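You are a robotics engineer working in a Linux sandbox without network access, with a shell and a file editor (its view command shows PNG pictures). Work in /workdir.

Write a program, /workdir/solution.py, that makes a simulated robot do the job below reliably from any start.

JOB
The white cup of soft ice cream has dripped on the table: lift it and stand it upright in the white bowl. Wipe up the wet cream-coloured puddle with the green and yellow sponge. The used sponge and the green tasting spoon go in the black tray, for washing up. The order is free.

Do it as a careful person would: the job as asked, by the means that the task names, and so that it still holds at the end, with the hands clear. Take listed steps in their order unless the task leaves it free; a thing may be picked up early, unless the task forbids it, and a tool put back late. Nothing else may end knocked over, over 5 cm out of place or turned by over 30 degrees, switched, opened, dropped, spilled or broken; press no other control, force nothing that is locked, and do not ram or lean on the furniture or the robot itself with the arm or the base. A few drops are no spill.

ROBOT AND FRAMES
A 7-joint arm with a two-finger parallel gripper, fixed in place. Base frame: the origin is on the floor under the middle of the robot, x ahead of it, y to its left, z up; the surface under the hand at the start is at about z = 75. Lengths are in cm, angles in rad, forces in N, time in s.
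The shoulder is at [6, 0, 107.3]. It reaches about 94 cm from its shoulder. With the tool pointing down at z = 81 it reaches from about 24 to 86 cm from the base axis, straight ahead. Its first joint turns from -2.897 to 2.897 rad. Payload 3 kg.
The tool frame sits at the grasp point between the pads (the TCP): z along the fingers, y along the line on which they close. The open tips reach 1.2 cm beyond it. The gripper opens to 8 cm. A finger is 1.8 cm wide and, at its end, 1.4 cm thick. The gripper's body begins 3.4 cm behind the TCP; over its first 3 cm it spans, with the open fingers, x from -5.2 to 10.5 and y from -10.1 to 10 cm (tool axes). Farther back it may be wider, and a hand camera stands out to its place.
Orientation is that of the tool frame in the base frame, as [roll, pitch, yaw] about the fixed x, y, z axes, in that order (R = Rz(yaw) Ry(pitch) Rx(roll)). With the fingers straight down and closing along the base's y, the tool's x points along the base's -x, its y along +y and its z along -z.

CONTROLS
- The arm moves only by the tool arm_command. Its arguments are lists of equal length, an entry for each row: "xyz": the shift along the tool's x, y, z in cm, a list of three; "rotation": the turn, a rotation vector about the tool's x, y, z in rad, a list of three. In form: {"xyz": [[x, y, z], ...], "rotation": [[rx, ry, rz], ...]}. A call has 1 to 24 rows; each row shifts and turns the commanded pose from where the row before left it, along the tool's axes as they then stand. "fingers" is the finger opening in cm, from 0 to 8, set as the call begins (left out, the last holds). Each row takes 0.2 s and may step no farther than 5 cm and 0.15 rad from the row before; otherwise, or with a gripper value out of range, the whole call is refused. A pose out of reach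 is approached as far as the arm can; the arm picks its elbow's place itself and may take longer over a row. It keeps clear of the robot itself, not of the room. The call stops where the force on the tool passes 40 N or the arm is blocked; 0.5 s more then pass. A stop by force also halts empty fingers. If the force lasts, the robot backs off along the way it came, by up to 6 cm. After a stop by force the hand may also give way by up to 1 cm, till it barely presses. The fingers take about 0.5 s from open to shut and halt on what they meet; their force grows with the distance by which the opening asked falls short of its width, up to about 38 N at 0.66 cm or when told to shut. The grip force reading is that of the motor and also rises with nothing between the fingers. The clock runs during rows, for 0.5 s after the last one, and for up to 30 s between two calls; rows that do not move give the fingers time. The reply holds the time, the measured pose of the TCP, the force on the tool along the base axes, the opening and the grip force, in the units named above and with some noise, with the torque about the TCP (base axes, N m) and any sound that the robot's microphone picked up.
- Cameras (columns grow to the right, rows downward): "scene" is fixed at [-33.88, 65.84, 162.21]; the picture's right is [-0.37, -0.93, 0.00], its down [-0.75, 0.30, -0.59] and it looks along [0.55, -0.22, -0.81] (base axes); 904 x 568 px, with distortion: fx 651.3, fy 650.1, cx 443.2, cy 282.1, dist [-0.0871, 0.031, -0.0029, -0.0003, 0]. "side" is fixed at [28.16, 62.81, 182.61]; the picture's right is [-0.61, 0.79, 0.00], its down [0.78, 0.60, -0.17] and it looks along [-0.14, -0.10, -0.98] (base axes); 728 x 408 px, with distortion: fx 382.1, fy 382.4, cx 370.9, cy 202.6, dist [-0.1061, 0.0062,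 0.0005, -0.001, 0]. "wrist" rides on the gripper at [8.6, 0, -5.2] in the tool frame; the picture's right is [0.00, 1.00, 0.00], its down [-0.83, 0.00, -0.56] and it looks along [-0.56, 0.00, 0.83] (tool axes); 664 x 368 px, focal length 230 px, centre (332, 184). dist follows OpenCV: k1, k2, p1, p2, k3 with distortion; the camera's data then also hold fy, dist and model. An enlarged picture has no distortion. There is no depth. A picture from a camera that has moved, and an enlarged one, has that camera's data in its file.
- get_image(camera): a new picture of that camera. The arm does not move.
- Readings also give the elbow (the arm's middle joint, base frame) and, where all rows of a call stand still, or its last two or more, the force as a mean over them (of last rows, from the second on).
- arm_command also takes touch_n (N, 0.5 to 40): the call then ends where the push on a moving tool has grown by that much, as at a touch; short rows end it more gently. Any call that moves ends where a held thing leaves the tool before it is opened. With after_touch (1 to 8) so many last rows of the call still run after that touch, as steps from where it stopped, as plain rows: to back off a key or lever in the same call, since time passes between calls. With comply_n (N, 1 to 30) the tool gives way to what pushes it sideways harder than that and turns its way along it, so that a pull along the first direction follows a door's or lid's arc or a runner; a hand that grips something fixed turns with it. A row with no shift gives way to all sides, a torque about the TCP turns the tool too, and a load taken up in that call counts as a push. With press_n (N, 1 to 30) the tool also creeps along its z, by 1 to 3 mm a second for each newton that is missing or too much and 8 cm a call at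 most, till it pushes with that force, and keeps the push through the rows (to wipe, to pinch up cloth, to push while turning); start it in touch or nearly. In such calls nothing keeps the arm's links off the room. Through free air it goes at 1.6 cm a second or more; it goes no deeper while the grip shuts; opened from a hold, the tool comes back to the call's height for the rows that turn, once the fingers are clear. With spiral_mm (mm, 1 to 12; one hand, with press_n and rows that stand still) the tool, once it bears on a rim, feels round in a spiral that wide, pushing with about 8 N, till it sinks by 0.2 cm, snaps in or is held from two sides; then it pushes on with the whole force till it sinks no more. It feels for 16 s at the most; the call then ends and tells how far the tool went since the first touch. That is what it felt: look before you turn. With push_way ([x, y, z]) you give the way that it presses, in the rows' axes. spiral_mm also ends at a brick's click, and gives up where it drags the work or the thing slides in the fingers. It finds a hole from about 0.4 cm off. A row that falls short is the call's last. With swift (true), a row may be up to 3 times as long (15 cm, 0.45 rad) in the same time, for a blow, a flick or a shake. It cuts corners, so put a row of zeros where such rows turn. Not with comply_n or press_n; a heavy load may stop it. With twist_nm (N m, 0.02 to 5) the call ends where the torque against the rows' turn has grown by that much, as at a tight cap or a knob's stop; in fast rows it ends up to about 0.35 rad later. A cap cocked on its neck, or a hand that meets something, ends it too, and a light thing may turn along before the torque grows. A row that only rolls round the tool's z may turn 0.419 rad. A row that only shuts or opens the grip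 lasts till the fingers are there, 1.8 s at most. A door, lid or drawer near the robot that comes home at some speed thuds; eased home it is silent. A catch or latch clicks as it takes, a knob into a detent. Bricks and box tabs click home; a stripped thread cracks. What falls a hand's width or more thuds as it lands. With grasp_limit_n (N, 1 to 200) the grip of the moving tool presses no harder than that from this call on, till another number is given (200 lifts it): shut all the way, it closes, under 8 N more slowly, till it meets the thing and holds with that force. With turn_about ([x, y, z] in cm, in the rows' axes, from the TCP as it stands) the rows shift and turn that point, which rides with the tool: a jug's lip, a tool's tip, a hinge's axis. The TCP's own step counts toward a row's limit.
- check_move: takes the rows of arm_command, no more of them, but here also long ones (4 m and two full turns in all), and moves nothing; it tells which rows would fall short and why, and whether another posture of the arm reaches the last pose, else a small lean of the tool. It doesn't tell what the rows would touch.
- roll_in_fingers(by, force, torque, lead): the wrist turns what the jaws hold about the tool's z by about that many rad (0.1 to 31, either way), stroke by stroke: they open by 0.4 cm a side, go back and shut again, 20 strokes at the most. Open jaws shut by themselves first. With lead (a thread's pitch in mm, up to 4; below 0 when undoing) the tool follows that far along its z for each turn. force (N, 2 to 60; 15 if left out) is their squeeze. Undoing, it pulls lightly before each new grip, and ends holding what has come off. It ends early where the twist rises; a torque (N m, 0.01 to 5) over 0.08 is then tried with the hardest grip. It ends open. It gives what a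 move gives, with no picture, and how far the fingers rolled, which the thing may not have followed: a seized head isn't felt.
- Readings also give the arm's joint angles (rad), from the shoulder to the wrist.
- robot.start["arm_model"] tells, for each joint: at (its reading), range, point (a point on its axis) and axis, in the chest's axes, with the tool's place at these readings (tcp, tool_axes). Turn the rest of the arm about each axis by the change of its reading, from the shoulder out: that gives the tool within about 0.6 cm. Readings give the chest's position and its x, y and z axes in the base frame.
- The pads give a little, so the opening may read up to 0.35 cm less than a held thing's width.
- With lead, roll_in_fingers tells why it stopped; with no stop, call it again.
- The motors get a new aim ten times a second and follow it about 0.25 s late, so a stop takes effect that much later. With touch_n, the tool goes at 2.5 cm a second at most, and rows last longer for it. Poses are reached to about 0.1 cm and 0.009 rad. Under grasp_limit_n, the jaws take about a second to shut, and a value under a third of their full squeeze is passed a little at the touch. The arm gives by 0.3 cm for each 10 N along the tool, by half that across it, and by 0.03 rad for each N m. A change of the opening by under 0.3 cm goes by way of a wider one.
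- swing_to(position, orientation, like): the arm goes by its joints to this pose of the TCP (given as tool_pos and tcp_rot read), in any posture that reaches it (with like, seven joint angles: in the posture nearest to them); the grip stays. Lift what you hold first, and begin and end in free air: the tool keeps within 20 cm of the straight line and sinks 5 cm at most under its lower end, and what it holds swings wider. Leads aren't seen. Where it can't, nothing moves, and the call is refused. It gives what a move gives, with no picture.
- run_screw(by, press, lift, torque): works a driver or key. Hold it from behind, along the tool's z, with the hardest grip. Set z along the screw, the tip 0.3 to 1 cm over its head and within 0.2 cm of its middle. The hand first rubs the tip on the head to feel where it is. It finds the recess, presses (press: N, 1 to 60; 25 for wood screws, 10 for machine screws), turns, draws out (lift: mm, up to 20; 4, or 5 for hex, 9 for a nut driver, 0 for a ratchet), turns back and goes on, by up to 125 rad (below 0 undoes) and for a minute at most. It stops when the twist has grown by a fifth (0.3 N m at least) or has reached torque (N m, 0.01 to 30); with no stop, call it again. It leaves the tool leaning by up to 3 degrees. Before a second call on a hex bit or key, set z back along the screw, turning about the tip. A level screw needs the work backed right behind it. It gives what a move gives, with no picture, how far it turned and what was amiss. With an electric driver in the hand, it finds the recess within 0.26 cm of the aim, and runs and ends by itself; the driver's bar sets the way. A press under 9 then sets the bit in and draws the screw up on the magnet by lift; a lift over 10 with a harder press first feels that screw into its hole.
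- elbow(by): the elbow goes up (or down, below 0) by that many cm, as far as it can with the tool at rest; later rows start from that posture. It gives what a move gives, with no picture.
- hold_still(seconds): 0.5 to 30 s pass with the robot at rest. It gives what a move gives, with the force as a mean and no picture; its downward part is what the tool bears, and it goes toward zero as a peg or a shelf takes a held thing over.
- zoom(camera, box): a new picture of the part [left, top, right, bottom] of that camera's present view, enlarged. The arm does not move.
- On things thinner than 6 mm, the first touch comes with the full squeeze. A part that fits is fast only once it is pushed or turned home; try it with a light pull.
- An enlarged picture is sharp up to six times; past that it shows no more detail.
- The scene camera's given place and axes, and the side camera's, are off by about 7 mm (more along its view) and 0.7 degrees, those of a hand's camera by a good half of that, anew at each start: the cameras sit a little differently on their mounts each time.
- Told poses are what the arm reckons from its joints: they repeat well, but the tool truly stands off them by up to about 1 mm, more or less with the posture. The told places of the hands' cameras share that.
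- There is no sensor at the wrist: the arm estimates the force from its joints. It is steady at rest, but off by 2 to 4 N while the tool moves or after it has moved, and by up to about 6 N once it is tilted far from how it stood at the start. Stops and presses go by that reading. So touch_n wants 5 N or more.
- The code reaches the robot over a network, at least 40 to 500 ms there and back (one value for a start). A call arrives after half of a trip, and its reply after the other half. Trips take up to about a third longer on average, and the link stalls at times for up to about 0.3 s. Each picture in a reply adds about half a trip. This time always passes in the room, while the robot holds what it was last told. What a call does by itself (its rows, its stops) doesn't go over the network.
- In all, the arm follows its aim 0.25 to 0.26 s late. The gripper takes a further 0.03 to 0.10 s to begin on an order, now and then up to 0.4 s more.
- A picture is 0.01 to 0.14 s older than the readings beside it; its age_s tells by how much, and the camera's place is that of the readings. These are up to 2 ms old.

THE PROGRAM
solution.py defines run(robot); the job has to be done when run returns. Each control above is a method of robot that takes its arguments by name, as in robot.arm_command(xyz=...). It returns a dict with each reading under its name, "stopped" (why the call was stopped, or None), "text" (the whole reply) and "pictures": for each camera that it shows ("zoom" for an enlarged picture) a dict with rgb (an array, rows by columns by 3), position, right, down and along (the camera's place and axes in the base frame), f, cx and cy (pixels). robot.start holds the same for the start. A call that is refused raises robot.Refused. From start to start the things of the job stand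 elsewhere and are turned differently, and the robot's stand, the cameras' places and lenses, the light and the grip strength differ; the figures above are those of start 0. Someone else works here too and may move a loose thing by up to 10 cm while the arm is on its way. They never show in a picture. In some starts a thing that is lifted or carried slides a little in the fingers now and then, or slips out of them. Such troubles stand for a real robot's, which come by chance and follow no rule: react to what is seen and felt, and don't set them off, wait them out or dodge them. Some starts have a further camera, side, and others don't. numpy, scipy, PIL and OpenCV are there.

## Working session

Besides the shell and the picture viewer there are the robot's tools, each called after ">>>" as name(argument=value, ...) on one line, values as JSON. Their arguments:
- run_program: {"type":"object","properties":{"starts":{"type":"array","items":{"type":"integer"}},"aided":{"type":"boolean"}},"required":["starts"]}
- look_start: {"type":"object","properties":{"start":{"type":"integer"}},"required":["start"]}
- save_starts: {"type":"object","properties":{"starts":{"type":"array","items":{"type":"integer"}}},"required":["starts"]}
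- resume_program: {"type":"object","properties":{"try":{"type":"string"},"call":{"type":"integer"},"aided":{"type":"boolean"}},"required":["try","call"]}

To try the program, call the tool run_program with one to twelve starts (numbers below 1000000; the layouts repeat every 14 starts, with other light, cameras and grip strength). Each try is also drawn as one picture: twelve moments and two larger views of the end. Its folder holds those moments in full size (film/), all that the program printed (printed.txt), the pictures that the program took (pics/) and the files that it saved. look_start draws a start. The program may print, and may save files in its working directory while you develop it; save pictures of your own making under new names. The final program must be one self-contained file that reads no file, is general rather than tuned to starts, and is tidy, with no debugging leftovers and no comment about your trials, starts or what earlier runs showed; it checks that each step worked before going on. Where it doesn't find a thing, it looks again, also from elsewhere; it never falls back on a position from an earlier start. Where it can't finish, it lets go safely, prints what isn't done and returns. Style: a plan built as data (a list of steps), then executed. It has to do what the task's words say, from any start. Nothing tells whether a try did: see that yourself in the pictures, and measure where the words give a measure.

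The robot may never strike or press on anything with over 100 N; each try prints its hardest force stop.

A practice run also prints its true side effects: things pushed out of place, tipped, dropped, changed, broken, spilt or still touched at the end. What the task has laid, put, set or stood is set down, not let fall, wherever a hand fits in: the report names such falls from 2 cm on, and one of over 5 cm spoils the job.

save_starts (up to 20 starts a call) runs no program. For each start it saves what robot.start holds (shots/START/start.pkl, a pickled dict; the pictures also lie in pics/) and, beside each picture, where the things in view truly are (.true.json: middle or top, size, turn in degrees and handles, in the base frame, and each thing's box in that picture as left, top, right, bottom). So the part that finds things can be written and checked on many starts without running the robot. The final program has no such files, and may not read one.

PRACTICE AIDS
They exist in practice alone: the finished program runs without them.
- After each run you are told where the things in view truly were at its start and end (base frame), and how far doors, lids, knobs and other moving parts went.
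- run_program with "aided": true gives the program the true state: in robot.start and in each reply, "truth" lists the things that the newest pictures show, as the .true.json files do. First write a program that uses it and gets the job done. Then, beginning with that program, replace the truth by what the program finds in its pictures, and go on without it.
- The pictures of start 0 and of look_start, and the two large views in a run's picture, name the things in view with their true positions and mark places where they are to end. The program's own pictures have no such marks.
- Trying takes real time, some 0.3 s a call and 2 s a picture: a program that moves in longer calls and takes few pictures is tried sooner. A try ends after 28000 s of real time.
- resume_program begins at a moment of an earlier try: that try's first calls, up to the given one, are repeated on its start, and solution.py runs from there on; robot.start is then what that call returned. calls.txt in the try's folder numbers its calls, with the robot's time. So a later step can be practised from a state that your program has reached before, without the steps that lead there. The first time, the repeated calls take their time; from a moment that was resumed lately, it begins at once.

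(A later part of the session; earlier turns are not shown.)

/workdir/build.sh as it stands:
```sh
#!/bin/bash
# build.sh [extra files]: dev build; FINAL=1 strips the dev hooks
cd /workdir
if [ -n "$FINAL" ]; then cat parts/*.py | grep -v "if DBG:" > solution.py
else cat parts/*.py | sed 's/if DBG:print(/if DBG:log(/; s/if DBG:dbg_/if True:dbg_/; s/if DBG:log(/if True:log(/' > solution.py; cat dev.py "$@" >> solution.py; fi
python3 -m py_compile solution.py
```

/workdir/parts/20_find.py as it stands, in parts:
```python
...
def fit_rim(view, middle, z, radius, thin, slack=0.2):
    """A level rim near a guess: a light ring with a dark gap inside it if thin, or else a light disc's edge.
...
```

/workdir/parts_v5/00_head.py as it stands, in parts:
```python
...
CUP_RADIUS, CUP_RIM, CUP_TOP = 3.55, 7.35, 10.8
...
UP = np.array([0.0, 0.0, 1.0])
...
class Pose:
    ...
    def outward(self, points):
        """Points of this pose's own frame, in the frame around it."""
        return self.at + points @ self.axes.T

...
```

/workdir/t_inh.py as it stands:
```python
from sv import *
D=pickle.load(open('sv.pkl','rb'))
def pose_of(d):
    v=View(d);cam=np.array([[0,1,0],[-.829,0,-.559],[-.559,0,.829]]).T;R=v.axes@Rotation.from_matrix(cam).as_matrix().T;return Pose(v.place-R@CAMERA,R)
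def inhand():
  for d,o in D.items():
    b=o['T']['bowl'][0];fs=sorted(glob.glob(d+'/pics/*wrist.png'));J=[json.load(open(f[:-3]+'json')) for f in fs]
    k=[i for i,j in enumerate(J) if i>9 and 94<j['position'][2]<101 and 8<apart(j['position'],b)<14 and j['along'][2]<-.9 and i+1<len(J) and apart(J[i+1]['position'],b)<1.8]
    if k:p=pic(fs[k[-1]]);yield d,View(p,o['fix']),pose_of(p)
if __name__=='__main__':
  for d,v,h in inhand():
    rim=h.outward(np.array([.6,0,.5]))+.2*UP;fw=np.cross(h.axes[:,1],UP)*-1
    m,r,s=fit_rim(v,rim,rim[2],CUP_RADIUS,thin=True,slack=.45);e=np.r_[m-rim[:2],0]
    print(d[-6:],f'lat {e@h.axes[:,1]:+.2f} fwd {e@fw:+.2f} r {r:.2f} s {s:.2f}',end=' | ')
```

```bash
cd /workdir && cat > t_inh2.py <<'E'
from t_inh import *
for d,v,h in inhand():
    fw=np.cross(h.axes[:,1],UP)*-1;base=h.outward(np.array([.6,0,.5]))+.2*UP;R=[]
    for z in np.linspace(.15,1.15,9):
        rim=h.outward(np.array([.6,0,z]))+.2*UP
        m,r,s=fit_rim(v,rim,rim[2],CUP_RADIUS,thin=True,slack=.45);e=np.r_[m-base[:2],0]
        if s>.5:R.append((e@h.axes[:,1],e@fw,r,s))
    R=np.array(R)
    if len(R)<9 or np.ptp(R[:,0])>.2 or np.ptp(R[:,1])>.35:print(d[-6:],len(R),*[f'[{a:+.2f} {b:+.2f} r{r:.2f} s{s:.2f}]' for a,b,r,s in R if abs(a)>.2 or abs(b-np.median(R[:,1]))>.25])
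E
python3 t_inh2.py | cut -c1-200
```

```text
art101 8 [-0.06 -0.01 r3.24 s0.51] [-0.06 -0.03 r3.27 s0.51] [-0.06 -0.03 r3.28 s0.51]
art103 9 [+0.18 +0.12 r3.07 s0.51] [+0.18 +0.11 r3.10 s0.51] [+0.20 +0.13 r3.11 s0.53] [+0.19 +0.11 r3.13 s0.53]
art105 9 [+0.05 +0.00 r3.25 s0.58]
art111 8
250001 9 [-0.08 +0.12 r3.31 s0.51]
420015 9 [-0.00 -0.16 r3.43 s0.59]
678901 9 [-0.01 +0.01 r3.43 s0.52]
200005 9 [-0.09 -0.19 r3.25 s0.54] [-0.07 -0.20 r3.27 s0.54]
200007 8
200009 8
200012 7
```

```bash
cd /workdir; FINAL=1 ./build.sh && awk 'length>120' solution.py | wc -l; grep -c DBG solution.py; cp solution.py solution_023.py; rm -rf parts_v6; cp -r parts parts_v6
```

```text
0
0
```

>>> run_program(starts=[300001,300002,300003,300004,300005,300006,300007,300008,300009,300010,300011,300012])

```text
start 300001: the program ran to its end; ended at 224 s after 110 calls; force stops 0; side effects: none; picture: runs/023_start300001/film.png
truly, at the start (base frame, cm): small white ice cream cup middle [42.7, 64.4, 80.4], turned 175.0 degrees; sundae bowl middle [22.6, 78.1, 77.3], turned 95.0 degrees; tasting spoon middle [42.8, 48.4, 75.2], turned -35.0 degrees; serving tray middle [11.7, 35.1, 75.8], turned 55.0 degrees; sponge middle [6.2, 82.0, 76.6]; grey data lead middle [-19.5, 47.1, 75.2]
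truly, at the end (base frame, cm): small white ice cream cup middle [22.6, 78.2, 81.1], turned -157.0 degrees; sundae bowl middle [22.6, 78.1, 77.3], turned 95.0 degrees; tasting spoon middle [5.6, 39.2, 75.6], turned -125.0 degrees; serving tray middle [11.7, 35.1, 75.8], turned 55.0 degrees; sponge middle [12.7, 34.1, 77.0]; grey data lead middle [-19.5, 47.1, 75.2]
The job is done.

start 300002: the program ran to its end; ended at 213 s after 123 calls; force stops 0; side effects: none; picture: runs/023_start300002/film.png
truly, at the start (base frame, cm): small white ice cream cup middle [29.3, 47.0, 80.4], turned 106.0 degrees; sundae bowl middle [47.0, 59.5, 77.3], turned 7.0 degrees; tasting spoon middle [29.0, 36.9, 75.2], turned -38.0 degrees; serving tray middle [12.0, 51.9, 75.8], turned -170.0 degrees; sponge middle [5.5, 76.5, 76.6]
truly, at the end (base frame, cm): small white ice cream cup middle [47.0, 59.7, 81.1], turned 106.0 degrees; sundae bowl middle [47.0, 59.5, 77.3], turned 7.0 degrees; tasting spoon middle [10.8, 59.3, 75.6], turned 9.0 degrees; serving tray middle [12.0, 51.9, 75.8], turned -170.0 degrees; sponge middle [12.0, 51.0, 77.0]; grey data lead middle [-19.5, 47.1, 75.2]; data lead plug middle [-16.5, 77.2, 75.3], turned 105.0 degrees
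Setback in 'stand the cup in the bowl': stopped in row 8: the held thing left the tool; the commanded pose is now the measured one
The job is done.

start 300003: the program ran to its end; ended at 195 s after 108 calls; force stops 0; side effects: none; picture: runs/023_start300003/film.png
truly, at the start (base frame, cm): small white ice cream cup middle [31.3, 47.4, 80.4], turned 84.0 degrees; sundae bowl middle [33.9, 80.0, 77.3], turned -27.0 degrees; tasting spoon middle [43.7, 52.3, 75.2], turned -80.0 degrees; serving tray middle [7.4, 54.9, 75.8], turned 171.0 degrees; sponge middle [5.4, 77.5, 76.6]; grey data lead middle [-24.5, 47.1, 75.2]
truly, at the end (base frame, cm): small white ice cream cup middle [34.0, 80.1, 81.1], turned 113.0 degrees; sundae bowl middle [33.9, 80.0, 77.3], turned -27.0 degrees; tasting spoon middle [8.6, 62.0, 75.6], turned -9.0 degrees; serving tray middle [7.4, 54.7, 75.8], turned 171.0 degrees; sponge middle [7.3, 53.7, 77.0]; grey data lead middle [-24.5, 47.1, 75.2]; data lead plug middle [-21.4, 77.2, 75.3], turned 105.0 degrees
The job is done.

start 300004: the program ran to its end; ended at 242 s after 125 calls; force stops 0; side effects: none; picture: runs/023_start300004/film.png
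truly, at the start (base frame, cm): small white ice cream cup middle [43.7, 49.4, 80.4], turned -60.0 degrees; sundae bowl middle [48.7, 64.9, 77.3], turned -3.0 degrees; tasting spoon middle [30.0, 51.4, 75.2], turned 165.0 degrees; serving tray middle [6.9, 47.6, 75.8], turned -175.0 degrees; sponge middle [13.3, 78.3, 76.6]; grey data lead middle [-19.5, 47.1, 75.2]; data lead plug middle [-16.4, 77.2, 75.3], turned 105.0 degrees; marker pen middle [-12.0, 85.0, 75.9], turned -175.0 degrees
truly, at the end (base frame, cm): small white ice cream cup middle [48.8, 64.9, 81.1], turned -86.0 degrees; sundae bowl middle [48.7, 64.9, 77.3], turned -3.0 degrees; tasting spoon middle [6.4, 55.3, 75.6], turned -175.0 degrees; serving tray middle [6.9, 47.6, 75.8], turned -175.0 degrees; sponge middle [7.1, 46.9, 77.0]; grey data lead middle [-19.5, 47.1, 75.2]
Setback in 'put the spoon in the tray': stopped in row 8: the held thing left the tool; the commanded pose is now the measured one
The job is done.

start 300005: the program ran to its end; ended at 188 s after 108 calls; force stops 0; side effects: none; picture: runs/023_start300005/film.png
truly, at the start (base frame, cm): small white ice cream cup middle [20.8, 56.5, 80.4], turned -32.0 degrees; sundae bowl middle [50.9, 72.2, 77.3], turned 172.0 degrees; tasting spoon middle [44.7, 36.7, 75.2], turned -67.0 degrees; serving tray middle [13.2, 42.1, 75.8], turned -91.0 degrees; sponge middle [13.8, 68.6, 76.6]
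truly, at the end (base frame, cm): small white ice cream cup middle [50.9, 72.3, 81.1], turned -79.0 degrees; sundae bowl middle [50.9, 72.2, 77.3], turned 172.0 degrees; tasting spoon middle [20.7, 41.9, 75.6], turned -91.0 degrees; serving tray middle [13.2, 42.1, 75.8], turned -91.0 degrees; sponge middle [12.3, 42.3, 77.0]; grey data lead middle [-14.5, 47.1, 75.2]
The job is done.

start 300006: the program ran to its end; ended at 228 s after 116 calls; force stops 0; side effects: none; picture: runs/023_start300006/film.png
truly, at the start (base frame, cm): small white ice cream cup middle [28.4, 47.3, 80.4], turned -133.0 degrees; sundae bowl middle [31.1, 80.0, 77.3], turned -39.0 degrees; tasting spoon middle [46.1, 52.3, 75.2], turned 113.0 degrees; serving tray middle [9.7, 33.8, 75.8], turned -177.0 degrees; sponge middle [4.5, 75.6, 76.6]; grey data lead middle [-19.5, 47.1, 75.2]; data lead plug middle [-16.4, 77.2, 75.3], turned 105.0 degrees; data lead plug middle [-35.1, 74.4, 75.3], turned 130.0 degrees
truly, at the end (base frame, cm): small white ice cream cup middle [31.2, 80.1, 81.1], turned -105.0 degrees; sundae bowl middle [31.1, 80.0, 77.3], turned -39.0 degrees; tasting spoon middle [9.3, 41.6, 75.6], turned -177.0 degrees; serving tray middle [9.7, 33.8, 75.8], turned -177.0 degrees; sponge middle [9.7, 33.0, 77.0]; grey data lead middle [-19.5, 47.1, 75.2]
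Setback in 'stand the cup in the bowl': the cup has been moved
The job is done.

start 300007: the program ran to its end; ended at 196 s after 111 calls; force stops 0; side effects: none; picture: runs/023_start300007/film.png
truly, at the start (base frame, cm): small white ice cream cup middle [39.5, 49.6, 80.4], turned 73.0 degrees; sundae bowl middle [37.8, 83.0, 77.3], turned 26.0 degrees; tasting spoon middle [47.0, 50.2, 75.2], turned -95.0 degrees; serving tray middle [18.7, 48.8, 75.8], turned -88.0 degrees; sponge middle [4.4, 74.7, 76.6]; grey data lead middle [-19.5, 47.1, 75.2]
truly, at the end (base frame, cm): small white ice cream cup middle [37.8, 83.1, 81.1], turned 106.0 degrees; sundae bowl middle [37.8, 83.0, 77.3], turned 26.0 degrees; tasting spoon middle [26.3, 48.9, 75.6], turned -88.0 degrees; serving tray middle [19.0, 48.8, 75.8], turned -88.0 degrees; sponge middle [18.0, 48.7, 77.0]; grey data lead middle [-19.5, 47.1, 75.2]
The job is done.

start 300008: the program ran to its end; ended at 210 s after 108 calls; force stops 0; side effects: none; picture: runs/023_start300008/film.png
truly, at the start (base frame, cm): small white ice cream cup middle [30.3, 45.5, 80.4], turned 89.0 degrees; sundae bowl middle [45.2, 80.6, 77.3], turned 133.0 degrees; tasting spoon middle [42.4, 33.3, 75.2], turned 43.0 degrees; serving tray middle [13.2, 53.5, 75.8], turned -12.0 degrees; sponge middle [21.3, 75.1, 76.6]; grey data lead middle [-14.5, 47.1, 75.2]; data lead plug middle [-11.4, 77.2, 75.3], turned 105.0 degrees; marker pen middle [-7.0, 85.0, 75.9], turned -175.0 degrees; data lead plug middle [-30.1, 74.4, 75.3], turned 130.0 degrees
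truly, at the end (base frame, cm): small white ice cream cup middle [45.2, 80.5, 81.1], turned 112.0 degrees; sundae bowl middle [45.2, 80.6, 77.3], turned 133.0 degrees; tasting spoon middle [14.8, 60.7, 75.6], turned -12.0 degrees; serving tray middle [13.2, 53.5, 75.8], turned -12.0 degrees; sponge middle [13.3, 52.5, 77.0]; grey data lead middle [-14.5, 47.1, 75.2]; data lead plug middle [-11.4, 77.2, 75.3], turned 105.0 degrees; marker pen middle [-7.0, 85.0, 75.9], turned -175.0 degrees
The job is done.

start 300009: the program ran to its end; ended at 204 s after 110 calls; force stops 0; side effects: none; picture: runs/023_start300009/film.png
truly, at the start (base frame, cm): small white ice cream cup middle [48.1, 44.9, 80.4], turned 6.0 degrees; sundae bowl middle [48.1, 60.6, 77.3], turned 170.0 degrees; tasting spoon middle [26.1, 37.7, 75.2], turned -52.0 degrees; serving tray middle [6.8, 41.4, 75.8], turned 170.0 degrees; sponge middle [16.7, 80.2, 76.6]; grey data lead middle [-19.5, 47.1, 75.2]
truly, at the end (base frame, cm): small white ice cream cup middle [48.1, 60.6, 81.1], turned 104.0 degrees; sundae bowl middle [48.1, 60.6, 77.3], turned 170.0 degrees; tasting spoon middle [8.2, 48.5, 75.6], turned -10.0 degrees; serving tray middle [6.7, 41.1, 75.8], turned 170.0 degrees; sponge middle [6.9, 40.1, 77.0]; grey data lead middle [-19.5, 47.1, 75.2]
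The job is done.

start 300010: the program ran to its end; ended at 237 s after 107 calls; force stops 0; side effects: none; picture: runs/023_start300010/film.png
truly, at the start (base frame, cm): small white ice cream cup middle [33.7, 49.0, 80.4], turned 79.0 degrees; sundae bowl middle [32.3, 81.7, 77.3], turned -28.0 degrees; tasting spoon middle [43.7, 51.7, 75.2], turned -54.0 degrees; serving tray middle [8.6, 53.2, 75.8], turned -91.0 degrees; sponge middle [10.5, 76.4, 76.6]
truly, at the end (base frame, cm): small white ice cream cup middle [32.5, 81.8, 81.1], turned 111.0 degrees; sundae bowl middle [32.3, 81.7, 77.3], turned -28.0 degrees; tasting spoon middle [16.1, 52.8, 75.6], turned -91.0 degrees; serving tray middle [8.6, 53.2, 75.8], turned -91.0 degrees; sponge middle [7.6, 53.1, 77.0]; grey data lead middle [-19.5, 47.1, 75.2]; data lead plug middle [-16.4, 77.2, 75.3], turned 105.0 degrees
The job is done.

start 300011: the program ran to its end; ended at 205 s after 119 calls; force stops 0; side effects: none; picture: runs/023_start300011/film.png
truly, at the start (base frame, cm): small white ice cream cup middle [43.0, 61.9, 80.4], turned -121.0 degrees; sundae bowl middle [36.8, 82.8, 77.3], turned -143.0 degrees; tasting spoon middle [47.5, 50.1, 75.2], turned -44.0 degrees; serving tray middle [6.8, 53.3, 75.8], turned 6.0 degrees; sponge middle [10.3, 76.0, 76.6]; reset key middle [54.2, -7.7, 114.8], slid to -0.0 (shut 0.0, open 0.2); firm key middle [56.5, -7.7, 114.8], slid to -0.0 (shut 0.0, open 0.2); vanilla lever middle [69.5, 1.5, 111.0], turned to -0.0 degrees (shut 0.0, open 40.0)
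truly, at the end (base frame, cm): small white ice cream cup middle [37.0, 82.8, 81.1], turned -101.0 degrees; sundae bowl middle [36.8, 82.8, 77.3], turned -143.0 degrees; tasting spoon middle [6.2, 60.6, 75.6], turned 6.0 degrees; serving tray middle [6.8, 53.0, 75.8], turned 6.0 degrees; sponge middle [7.0, 51.9, 77.0]; grey data lead middle [-19.5, 47.1, 75.2]; data lead plug middle [-16.5, 77.2, 75.3], turned 105.0 degrees
truly, parts that move: reset key slides from 0 (shut) to 2 (open) mm: -0 at the start, -0 to -0 on the way, -0 at the end; firm key slides from 0 (shut) to 2 (open) mm: -0 at the start, -0 to -0 on the way, -0 at the end; vanilla lever turns from 0 (shut) to 40 (open) degrees: -0 at the start, -0 to -0 on the way, -0 at the end
Setback in 'put the spoon in the tray': the spoon has been moved
The job is done.

start 300012: the program ran to its end; ended at 237 s after 108 calls; force stops 0; side effects: none; picture: runs/023_start300012/film.png
truly, at the start (base frame, cm): small white ice cream cup middle [47.2, 62.5, 80.4], turned 35.0 degrees; sundae bowl middle [38.3, 82.9, 77.3], turned -55.0 degrees; tasting spoon middle [47.9, 50.1, 75.2], turned -117.0 degrees; serving tray middle [15.7, 50.3, 75.8], turned -122.0 degrees; sponge middle [5.9, 80.2, 76.6]
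truly, at the end (base frame, cm): small white ice cream cup middle [38.3, 83.0, 81.1], turned 108.0 degrees; sundae bowl middle [38.3, 82.9, 77.3], turned -55.0 degrees; tasting spoon middle [9.3, 54.1, 75.6], turned -122.0 degrees; serving tray middle [15.9, 50.2, 75.8], turned -122.0 degrees; sponge middle [16.7, 49.6, 77.0]; grey data lead middle [-14.5, 52.1, 75.2]
The job is done.
```

```bash
cd /workdir; cmp solution.py solution_023.py && echo same
```

```text
same
```

>>> run_program(starts=[300013,300014,612345,612346,612347,612348,612349,612350,612351,612352,612353,612354])

```text
start 300013: the program ran to its end; ended at 226 s after 108 calls; force stops 0; side effects: none; picture: runs/024_start300013/film.png
truly, at the start (base frame, cm): small white ice cream cup middle [47.5, 58.1, 80.4], turned -91.0 degrees; sundae bowl middle [30.8, 76.9, 77.3], turned 8.0 degrees; tasting spoon middle [46.1, 46.0, 75.2], turned -123.0 degrees; serving tray middle [10.4, 39.5, 75.8], turned 179.0 degrees; sponge middle [6.2, 75.5, 76.6]; vanilla lever middle [69.5, 1.5, 111.0], turned to -0.0 degrees (shut 0.0, open 40.0); upper right head knob middle [64.3, -3.9, 103.8], turned to 0.0 degrees (shut 0.0, open 180.0); lower right head knob middle [64.3, -3.9, 94.7], turned to 0.0 degrees (shut 0.0, open 180.0); twist lever middle [75.7, 1.5, 111.0], turned to -0.0 degrees (shut 0.0, open 40.0)
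truly, at the end (base frame, cm): small white ice cream cup middle [30.8, 77.0, 81.1], turned -74.0 degrees; sundae bowl middle [30.8, 76.9, 77.3], turned 8.0 degrees; tasting spoon middle [10.7, 46.6, 75.6], turned 178.0 degrees; serving tray middle [10.4, 39.2, 75.8], turned 179.0 degrees; sponge middle [10.5, 38.1, 77.0]; grey data lead middle [-19.5, 47.1, 75.2]
truly, parts that move: vanilla lever turns from 0 (shut) to 40 (open) degrees: -0 at the start, -0 to -0 on the way, -0 at the end; upper right head knob turns from 0 (shut) to 180 (open) degrees: 0 at the start, 0 to 0 on the way, 0 at the end; lower right head knob turns from 0 (shut) to 180 (open) degrees: 0 at the start, 0 to 0 on the way, 0 at the end; twist lever turns from 0 (shut) to 40 (open) degrees: -0 at the start, -0 to -0 on the way, -0 at the end
The job is done.

start 300014: the program ran to its end; ended at 236 s after 117 calls; force stops 0; side effects: none; picture: runs/024_start300014/film.png
truly, at the start (base frame, cm): small white ice cream cup middle [41.7, 64.4, 80.4], turned -180.0 degrees; sundae bowl middle [37.1, 75.4, 77.3], turned -90.0 degrees; tasting spoon middle [44.8, 47.5, 75.2], turned -63.0 degrees; serving tray middle [18.7, 38.7, 75.8], turned -66.0 degrees; sponge middle [21.3, 79.3, 76.6]
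truly, at the end (base frame, cm): small white ice cream cup middle [37.4, 74.9, 81.1], turned -162.0 degrees; sundae bowl middle [37.1, 75.4, 77.3], turned -90.0 degrees; tasting spoon middle [25.5, 41.8, 75.6], turned -66.0 degrees; serving tray middle [18.7, 38.7, 75.8], turned -66.0 degrees; sponge middle [17.6, 38.2, 77.0]; grey data lead middle [-19.5, 47.1, 75.2]
Setback in 'put the spoon in the tray': the spoon has been moved
The job is done.

start 612345: the program ran to its end; ended at 238 s after 127 calls; force stops 0; side effects: none; picture: runs/024_start612345/film.png
truly, at the start (base frame, cm): small white ice cream cup middle [20.8, 56.5, 80.4], turned -32.0 degrees; sundae bowl middle [50.9, 72.2, 77.3], turned 172.0 degrees; tasting spoon middle [44.7, 36.7, 75.2], turned -67.0 degrees; serving tray middle [13.2, 42.1, 75.8], turned -91.0 degrees; sponge middle [13.8, 68.6, 76.6]; upper right head knob middle [69.3, -3.9, 103.8], turned to 0.0 degrees (shut 0.0, open 180.0); lower right head knob middle [69.3, -3.9, 94.7], turned to 0.0 degrees (shut 0.0, open 180.0); vanilla lever middle [74.5, 1.5, 111.0], turned to -0.0 degrees (shut 0.0, open 40.0)
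truly, at the end (base frame, cm): small white ice cream cup middle [51.0, 72.2, 81.1], turned -81.0 degrees; sundae bowl middle [50.9, 72.2, 77.3], turned 172.0 degrees; tasting spoon middle [20.8, 41.9, 75.6], turned -90.0 degrees; serving tray middle [13.2, 42.1, 75.8], turned -91.0 degrees; sponge middle [12.3, 42.1, 77.0]; grey data lead middle [-14.5, 47.1, 75.2]
truly, parts that move: upper right head knob turns from 0 (shut) to 180 (open) degrees: 0 at the start, 0 to 0 on the way, 0 at the end; lower right head knob turns from 0 (shut) to 180 (open) degrees: 0 at the start, 0 to 0 on the way, 0 at the end; vanilla lever turns from 0 (shut) to 40 (open) degrees: -0 at the start, -0 to -0 on the way, -0 at the end
Setback in 'stand the cup in the bowl': stopped in row 7: the held thing left the tool; the commanded pose is now the measured one
The job is done.

start 612346: the program ran to its end; ended at 234 s after 109 calls; force stops 0; side effects: none; picture: runs/024_start612346/film.png
truly, at the start (base frame, cm): small white ice cream cup middle [28.4, 47.3, 80.4], turned -133.0 degrees; sundae bowl middle [31.1, 80.0, 77.3], turned -39.0 degrees; tasting spoon middle [46.1, 52.3, 75.2], turned 113.0 degrees; serving tray middle [9.7, 33.8, 75.8], turned -177.0 degrees; sponge middle [4.5, 75.6, 76.6]
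truly, at the end (base frame, cm): small white ice cream cup middle [30.9, 80.1, 81.1], turned -115.0 degrees; sundae bowl middle [31.1, 80.0, 77.3], turned -39.0 degrees; tasting spoon middle [9.5, 41.7, 75.6], turned -177.0 degrees; serving tray middle [9.7, 34.0, 75.8], turned -177.0 degrees; sponge middle [9.9, 33.1, 77.0]; grey data lead middle [-19.5, 47.1, 75.2]
The job is done.

start 612347: the program ran to its end; ended at 228 s after 107 calls; force stops 0; side effects: none; picture: runs/024_start612347/film.png
truly, at the start (base frame, cm): small white ice cream cup middle [39.5, 49.6, 80.4], turned 73.0 degrees; sundae bowl middle [37.8, 83.0, 77.3], turned 26.0 degrees; tasting spoon middle [47.0, 50.2, 75.2], turned -95.0 degrees; serving tray middle [18.7, 48.8, 75.8], turned -88.0 degrees; sponge middle [4.4, 74.7, 76.6]; grey data lead middle [-19.5, 47.1, 75.2]
truly, at the end (base frame, cm): small white ice cream cup middle [37.7, 83.1, 81.1], turned 106.0 degrees; sundae bowl middle [37.8, 83.0, 77.3], turned 26.0 degrees; tasting spoon middle [26.3, 48.9, 75.6], turned -88.0 degrees; serving tray middle [18.7, 48.8, 75.8], turned -88.0 degrees; sponge middle [17.7, 48.8, 77.0]; grey data lead middle [-19.5, 47.1, 75.2]
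The job is done.

start 612348: the program ran to its end; ended at 209 s after 108 calls; force stops 0; side effects: none; picture: runs/024_start612348/film.png
truly, at the start (base frame, cm): small white ice cream cup middle [30.3, 45.5, 80.4], turned 89.0 degrees; sundae bowl middle [45.2, 80.6, 77.3], turned 133.0 degrees; tasting spoon middle [42.4, 33.3, 75.2], turned 43.0 degrees; serving tray middle [13.2, 53.5, 75.8], turned -12.0 degrees; sponge middle [21.3, 75.1, 76.6]; grey data lead middle [-14.5, 47.1, 75.2]
truly, at the end (base frame, cm): small white ice cream cup middle [45.3, 80.7, 81.1], turned 121.0 degrees; sundae bowl middle [45.2, 80.6, 77.3], turned 133.0 degrees; tasting spoon middle [14.6, 60.8, 75.6], turned -12.0 degrees; serving tray middle [13.2, 53.5, 75.8], turned -12.0 degrees; sponge middle [13.1, 52.3, 77.0]; grey data lead middle [-14.5, 47.1, 75.2]; data lead plug middle [-11.4, 77.2, 75.3], turned 105.0 degrees
The job is done.

start 612349: the program ran to its end; ended at 238 s after 109 calls; force stops 0; side effects: none; picture: runs/024_start612349/film.png
truly, at the start (base frame, cm): small white ice cream cup middle [48.1, 44.9, 80.4], turned 6.0 degrees; sundae bowl middle [48.1, 60.6, 77.3], turned 170.0 degrees; tasting spoon middle [26.2, 37.7, 75.2], turned -52.0 degrees; serving tray middle [6.8, 41.4, 75.8], turned 170.0 degrees; sponge middle [16.7, 80.2, 76.6]; grey data lead middle [-19.5, 47.1, 75.2]
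truly, at the end (base frame, cm): small white ice cream cup middle [48.1, 60.7, 81.1], turned 104.0 degrees; sundae bowl middle [48.1, 60.6, 77.3], turned 170.0 degrees; tasting spoon middle [8.1, 48.6, 75.6], turned -10.0 degrees; serving tray middle [6.8, 41.4, 75.8], turned 170.0 degrees; sponge middle [6.8, 40.5, 77.0]; grey data lead middle [-19.5, 47.1, 75.2]
The job is done.

start 612350: the program ran to its end; ended at 219 s after 115 calls; force stops 0; side effects: none; picture: runs/024_start612350/film.png
truly, at the start (base frame, cm): small white ice cream cup middle [33.7, 49.0, 80.4], turned 79.0 degrees; sundae bowl middle [32.3, 81.7, 77.3], turned -28.0 degrees; tasting spoon middle [43.6, 51.7, 75.2], turned -54.0 degrees; serving tray middle [8.6, 53.2, 75.8], turned -91.0 degrees; sponge middle [10.5, 76.4, 76.6]; grey data lead middle [-19.5, 47.1, 75.2]
truly, at the end (base frame, cm): small white ice cream cup middle [32.3, 81.8, 81.1], turned 118.0 degrees; sundae bowl middle [32.3, 81.7, 77.3], turned -28.0 degrees; tasting spoon middle [16.1, 52.7, 75.6], turned -91.0 degrees; serving tray middle [8.8, 53.2, 75.8], turned -91.0 degrees; sponge middle [7.8, 53.0, 77.0]; grey data lead middle [-19.5, 47.1, 75.2]; data lead plug middle [-16.5, 77.2, 75.3], turned 105.0 degrees
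Setback in 'stand the cup in the bowl': the cup has been moved
The job is done.

start 612351: the program ran to its end; ended at 240 s after 125 calls; force stops 0; side effects: none; picture: runs/024_start612351/film.png
truly, at the start (base frame, cm): small white ice cream cup middle [43.0, 61.9, 80.4], turned -121.0 degrees; sundae bowl middle [36.8, 82.8, 77.3], turned -143.0 degrees; tasting spoon middle [47.5, 50.1, 75.2], turned -44.0 degrees; serving tray middle [6.8, 53.3, 75.8], turned 6.0 degrees; sponge middle [10.3, 76.0, 76.6]; grey data lead middle [-19.5, 47.1, 75.2]
truly, at the end (base frame, cm): small white ice cream cup middle [36.8, 82.9, 81.1], turned -101.0 degrees; sundae bowl middle [36.8, 82.8, 77.3], turned -143.0 degrees; tasting spoon middle [6.1, 60.7, 75.6], turned 6.0 degrees; serving tray middle [6.8, 53.1, 75.8], turned 6.0 degrees; sponge middle [6.9, 52.1, 77.0]; grey data lead middle [-19.5, 47.1, 75.2]; data lead plug middle [-16.5, 77.2, 75.3], turned 105.0 degrees
Setback in 'put the spoon in the tray': stopped in row 8: the held thing left the tool; the commanded pose is now the measured one
The job is done.

start 612352: the program ran to its end; ended at 244 s after 109 calls; force stops 0; side effects: none; picture: runs/024_start612352/film.png
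truly, at the start (base frame, cm): small white ice cream cup middle [47.2, 62.5, 80.4], turned 35.0 degrees; sundae bowl middle [38.3, 82.9, 77.3], turned -55.0 degrees; tasting spoon middle [48.0, 50.1, 75.2], turned -117.0 degrees; serving tray middle [15.7, 50.3, 75.8], turned -122.0 degrees; sponge middle [5.9, 80.2, 76.6]
truly, at the end (base frame, cm): small white ice cream cup middle [38.2, 83.4, 81.1], turned 120.0 degrees; sundae bowl middle [38.3, 82.9, 77.3], turned -55.0 degrees; tasting spoon middle [9.5, 54.4, 75.6], turned -122.0 degrees; serving tray middle [15.7, 50.3, 75.8], turned -122.0 degrees; sponge middle [16.6, 49.7, 77.0]; grey data lead middle [-14.5, 52.1, 75.2]
The job is done.

start 612353: the program ran to its end; ended at 217 s after 124 calls; force stops 0; side effects: none; picture: runs/024_start612353/film.png
truly, at the start (base frame, cm): small white ice cream cup middle [47.5, 58.1, 80.4], turned -91.0 degrees; sundae bowl middle [30.8, 76.9, 77.3], turned 8.0 degrees; tasting spoon middle [46.1, 46.0, 75.2], turned -123.0 degrees; serving tray middle [10.4, 39.5, 75.8], turned 179.0 degrees; sponge middle [6.2, 75.5, 76.6]; reset key middle [54.2, -7.7, 114.8], slid to -0.0 (shut 0.0, open 0.2); firm key middle [56.5, -7.7, 114.8], slid to -0.0 (shut 0.0, open 0.2); vanilla lever middle [69.5, 1.5, 111.0], turned to -0.0 degrees (shut 0.0, open 40.0); upper right head knob middle [64.3, -3.9, 103.8], turned to 0.0 degrees (shut 0.0, open 180.0); soft key middle [58.8, -7.7, 114.8], slid to -0.0 (shut 0.0, open 0.2); lower right head knob middle [64.3, -3.9, 94.7], turned to 0.0 degrees (shut 0.0, open 180.0); freeze key middle [61.1, -7.7, 114.8], slid to -0.0 (shut 0.0, open 0.2)
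truly, at the end (base frame, cm): small white ice cream cup middle [30.9, 77.1, 81.1], turned -68.0 degrees; sundae bowl middle [30.8, 76.9, 77.3], turned 8.0 degrees; tasting spoon middle [10.6, 46.8, 75.6], turned 178.0 degrees; serving tray middle [10.4, 39.5, 75.8], turned 179.0 degrees; sponge middle [10.4, 38.5, 77.0]; grey data lead middle [-19.5, 47.1, 75.2]
truly, parts that move: reset key slides from 0 (shut) to 2 (open) mm: -0 at the start, -0 to -0 on the way, -0 at the end; firm key slides from 0 (shut) to 2 (open) mm: -0 at the start, -0 to -0 on the way, -0 at the end; vanilla lever turns from 0 (shut) to 40 (open) degrees: -0 at the start, -0 to -0 on the way, -0 at the end; upper right head knob turns from 0 (shut) to 180 (open) degrees: 0 at the start, 0 to 0 on the way, 0 at the end; soft key slides from 0 (shut) to 2 (open) mm: -0 at the start, -0 to -0 on the way, -0 at the end; lower right head knob turns from 0 (shut) to 180 (open) degrees: 0 at the start, 0 to 0 on the way, 0 at the end; freeze key slides from 0 (shut) to 2 (open) mm: -0 at the start, -0 to -0 on the way, -0 at the end
Setback in 'stand the cup in the bowl': the cup slipped out
The job is done.

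start 612354: the program ran to its end; ended at 191 s after 108 calls; force stops 0; side effects: none; picture: runs/024_start612354/film.png
truly, at the start (base frame, cm): small white ice cream cup middle [41.7, 64.4, 80.4], turned -180.0 degrees; sundae bowl middle [37.1, 75.4, 77.3], turned -90.0 degrees; tasting spoon middle [44.8, 47.5, 75.2], turned -63.0 degrees; serving tray middle [18.7, 38.7, 75.8], turned -65.0 degrees; sponge middle [21.3, 79.3, 76.6]; grey data lead middle [-19.5, 47.1, 75.2]
truly, at the end (base frame, cm): small white ice cream cup middle [37.1, 75.4, 81.1], turned -163.0 degrees; sundae bowl middle [37.1, 75.4, 77.3], turned -89.0 degrees; tasting spoon middle [25.3, 41.9, 75.6], turned -65.0 degrees; serving tray middle [18.5, 38.6, 75.8], turned -66.0 degrees; sponge middle [17.6, 38.2, 77.0]; grey data lead middle [-19.5, 47.1, 75.2]
The job is done.
```

```bash
cd /workdir; python3 - <<'E'
import glob,cv2,numpy as np
for out,pat in (('a','023'),('b','024')):
    ims=[]
    for d in sorted(glob.glob(f'runs/{pat}_start*')):
        im=cv2.imread(sorted(glob.glob(d+'/film/*.png'))[-1]);im=cv2.resize(im[70:],(480,248),interpolation=cv2.INTER_AREA)
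        cv2.putText(im,d[-6:],(4,14),0,.5,(0,255,255),1);ims.append(im)
    cv2.imwrite(f'v/{out}.png',np.vstack([np.hstack(ims[i:i+4]) for i in range(0,12,4)]))
E
```

```text
(no output)
```

View /workdir/v/a.png

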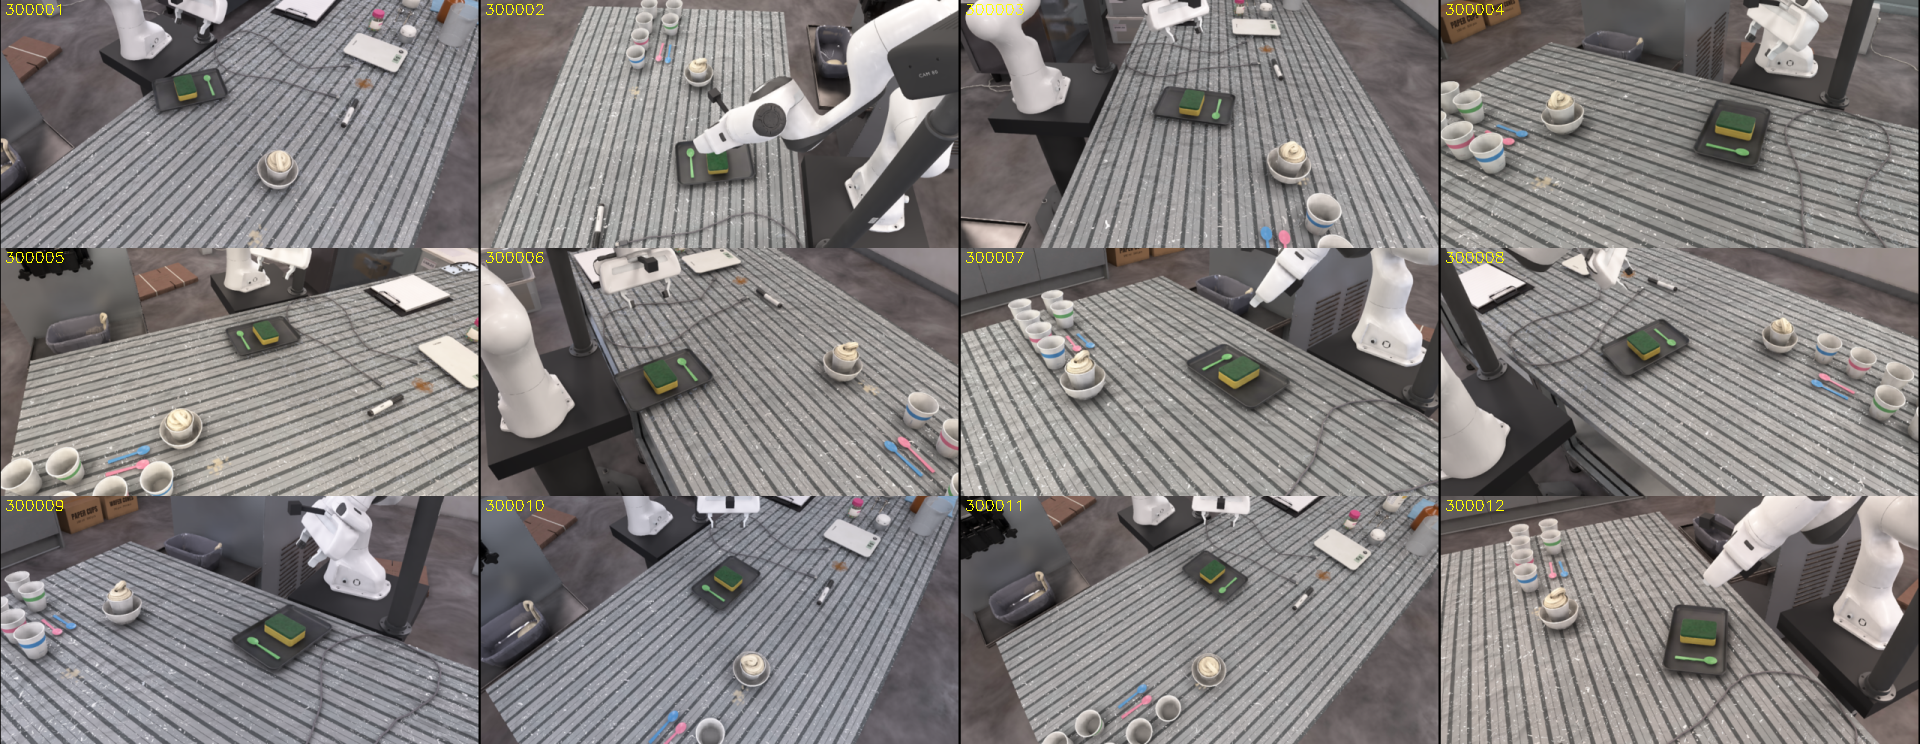

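View /workdir/v/b.png

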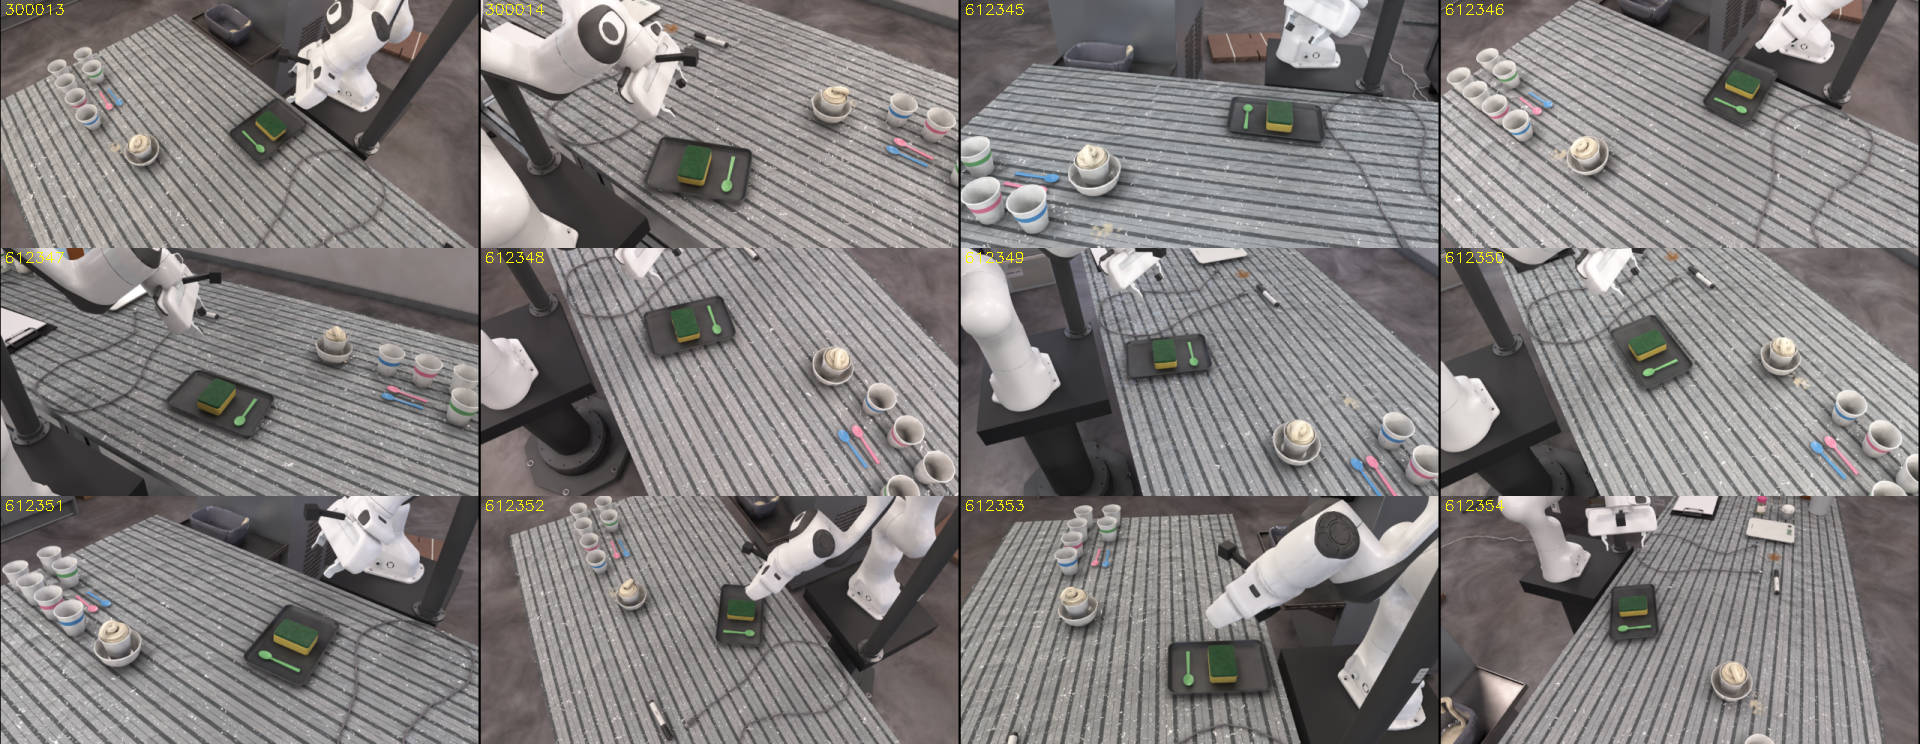

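```bash
cd /workdir && cmp solution.py runs/024_start612354/solution.py && echo "same as tested"; grep -n -i "open(\|pickle\|truth\|DBG\|imread\|imwrite\|json" solution.py; grep -n "print(" solution.py; cat runs/02[34]_*/printed.txt | grep Setback | sed 's/row [0-9]*/row/' | cut -c1-90 | sort | uniq -c
```

```text
same as tested
1370:        print(f"Setback in '{step.words}': {setback}")
1395:    print("Not done: " + "; ".join(undone) if undone else "The job is done.")
      2 Setback in 'put the spoon in the tray': stopped in row: the held thing left the tool; the 
      2 Setback in 'put the spoon in the tray': the spoon has been moved
      2 Setback in 'stand the cup in the bowl': stopped in row: the held thing left the tool; the 
      2 Setback in 'stand the cup in the bowl': the cup has been moved
      1 Setback in 'stand the cup in the bowl': the cup slipped out
```

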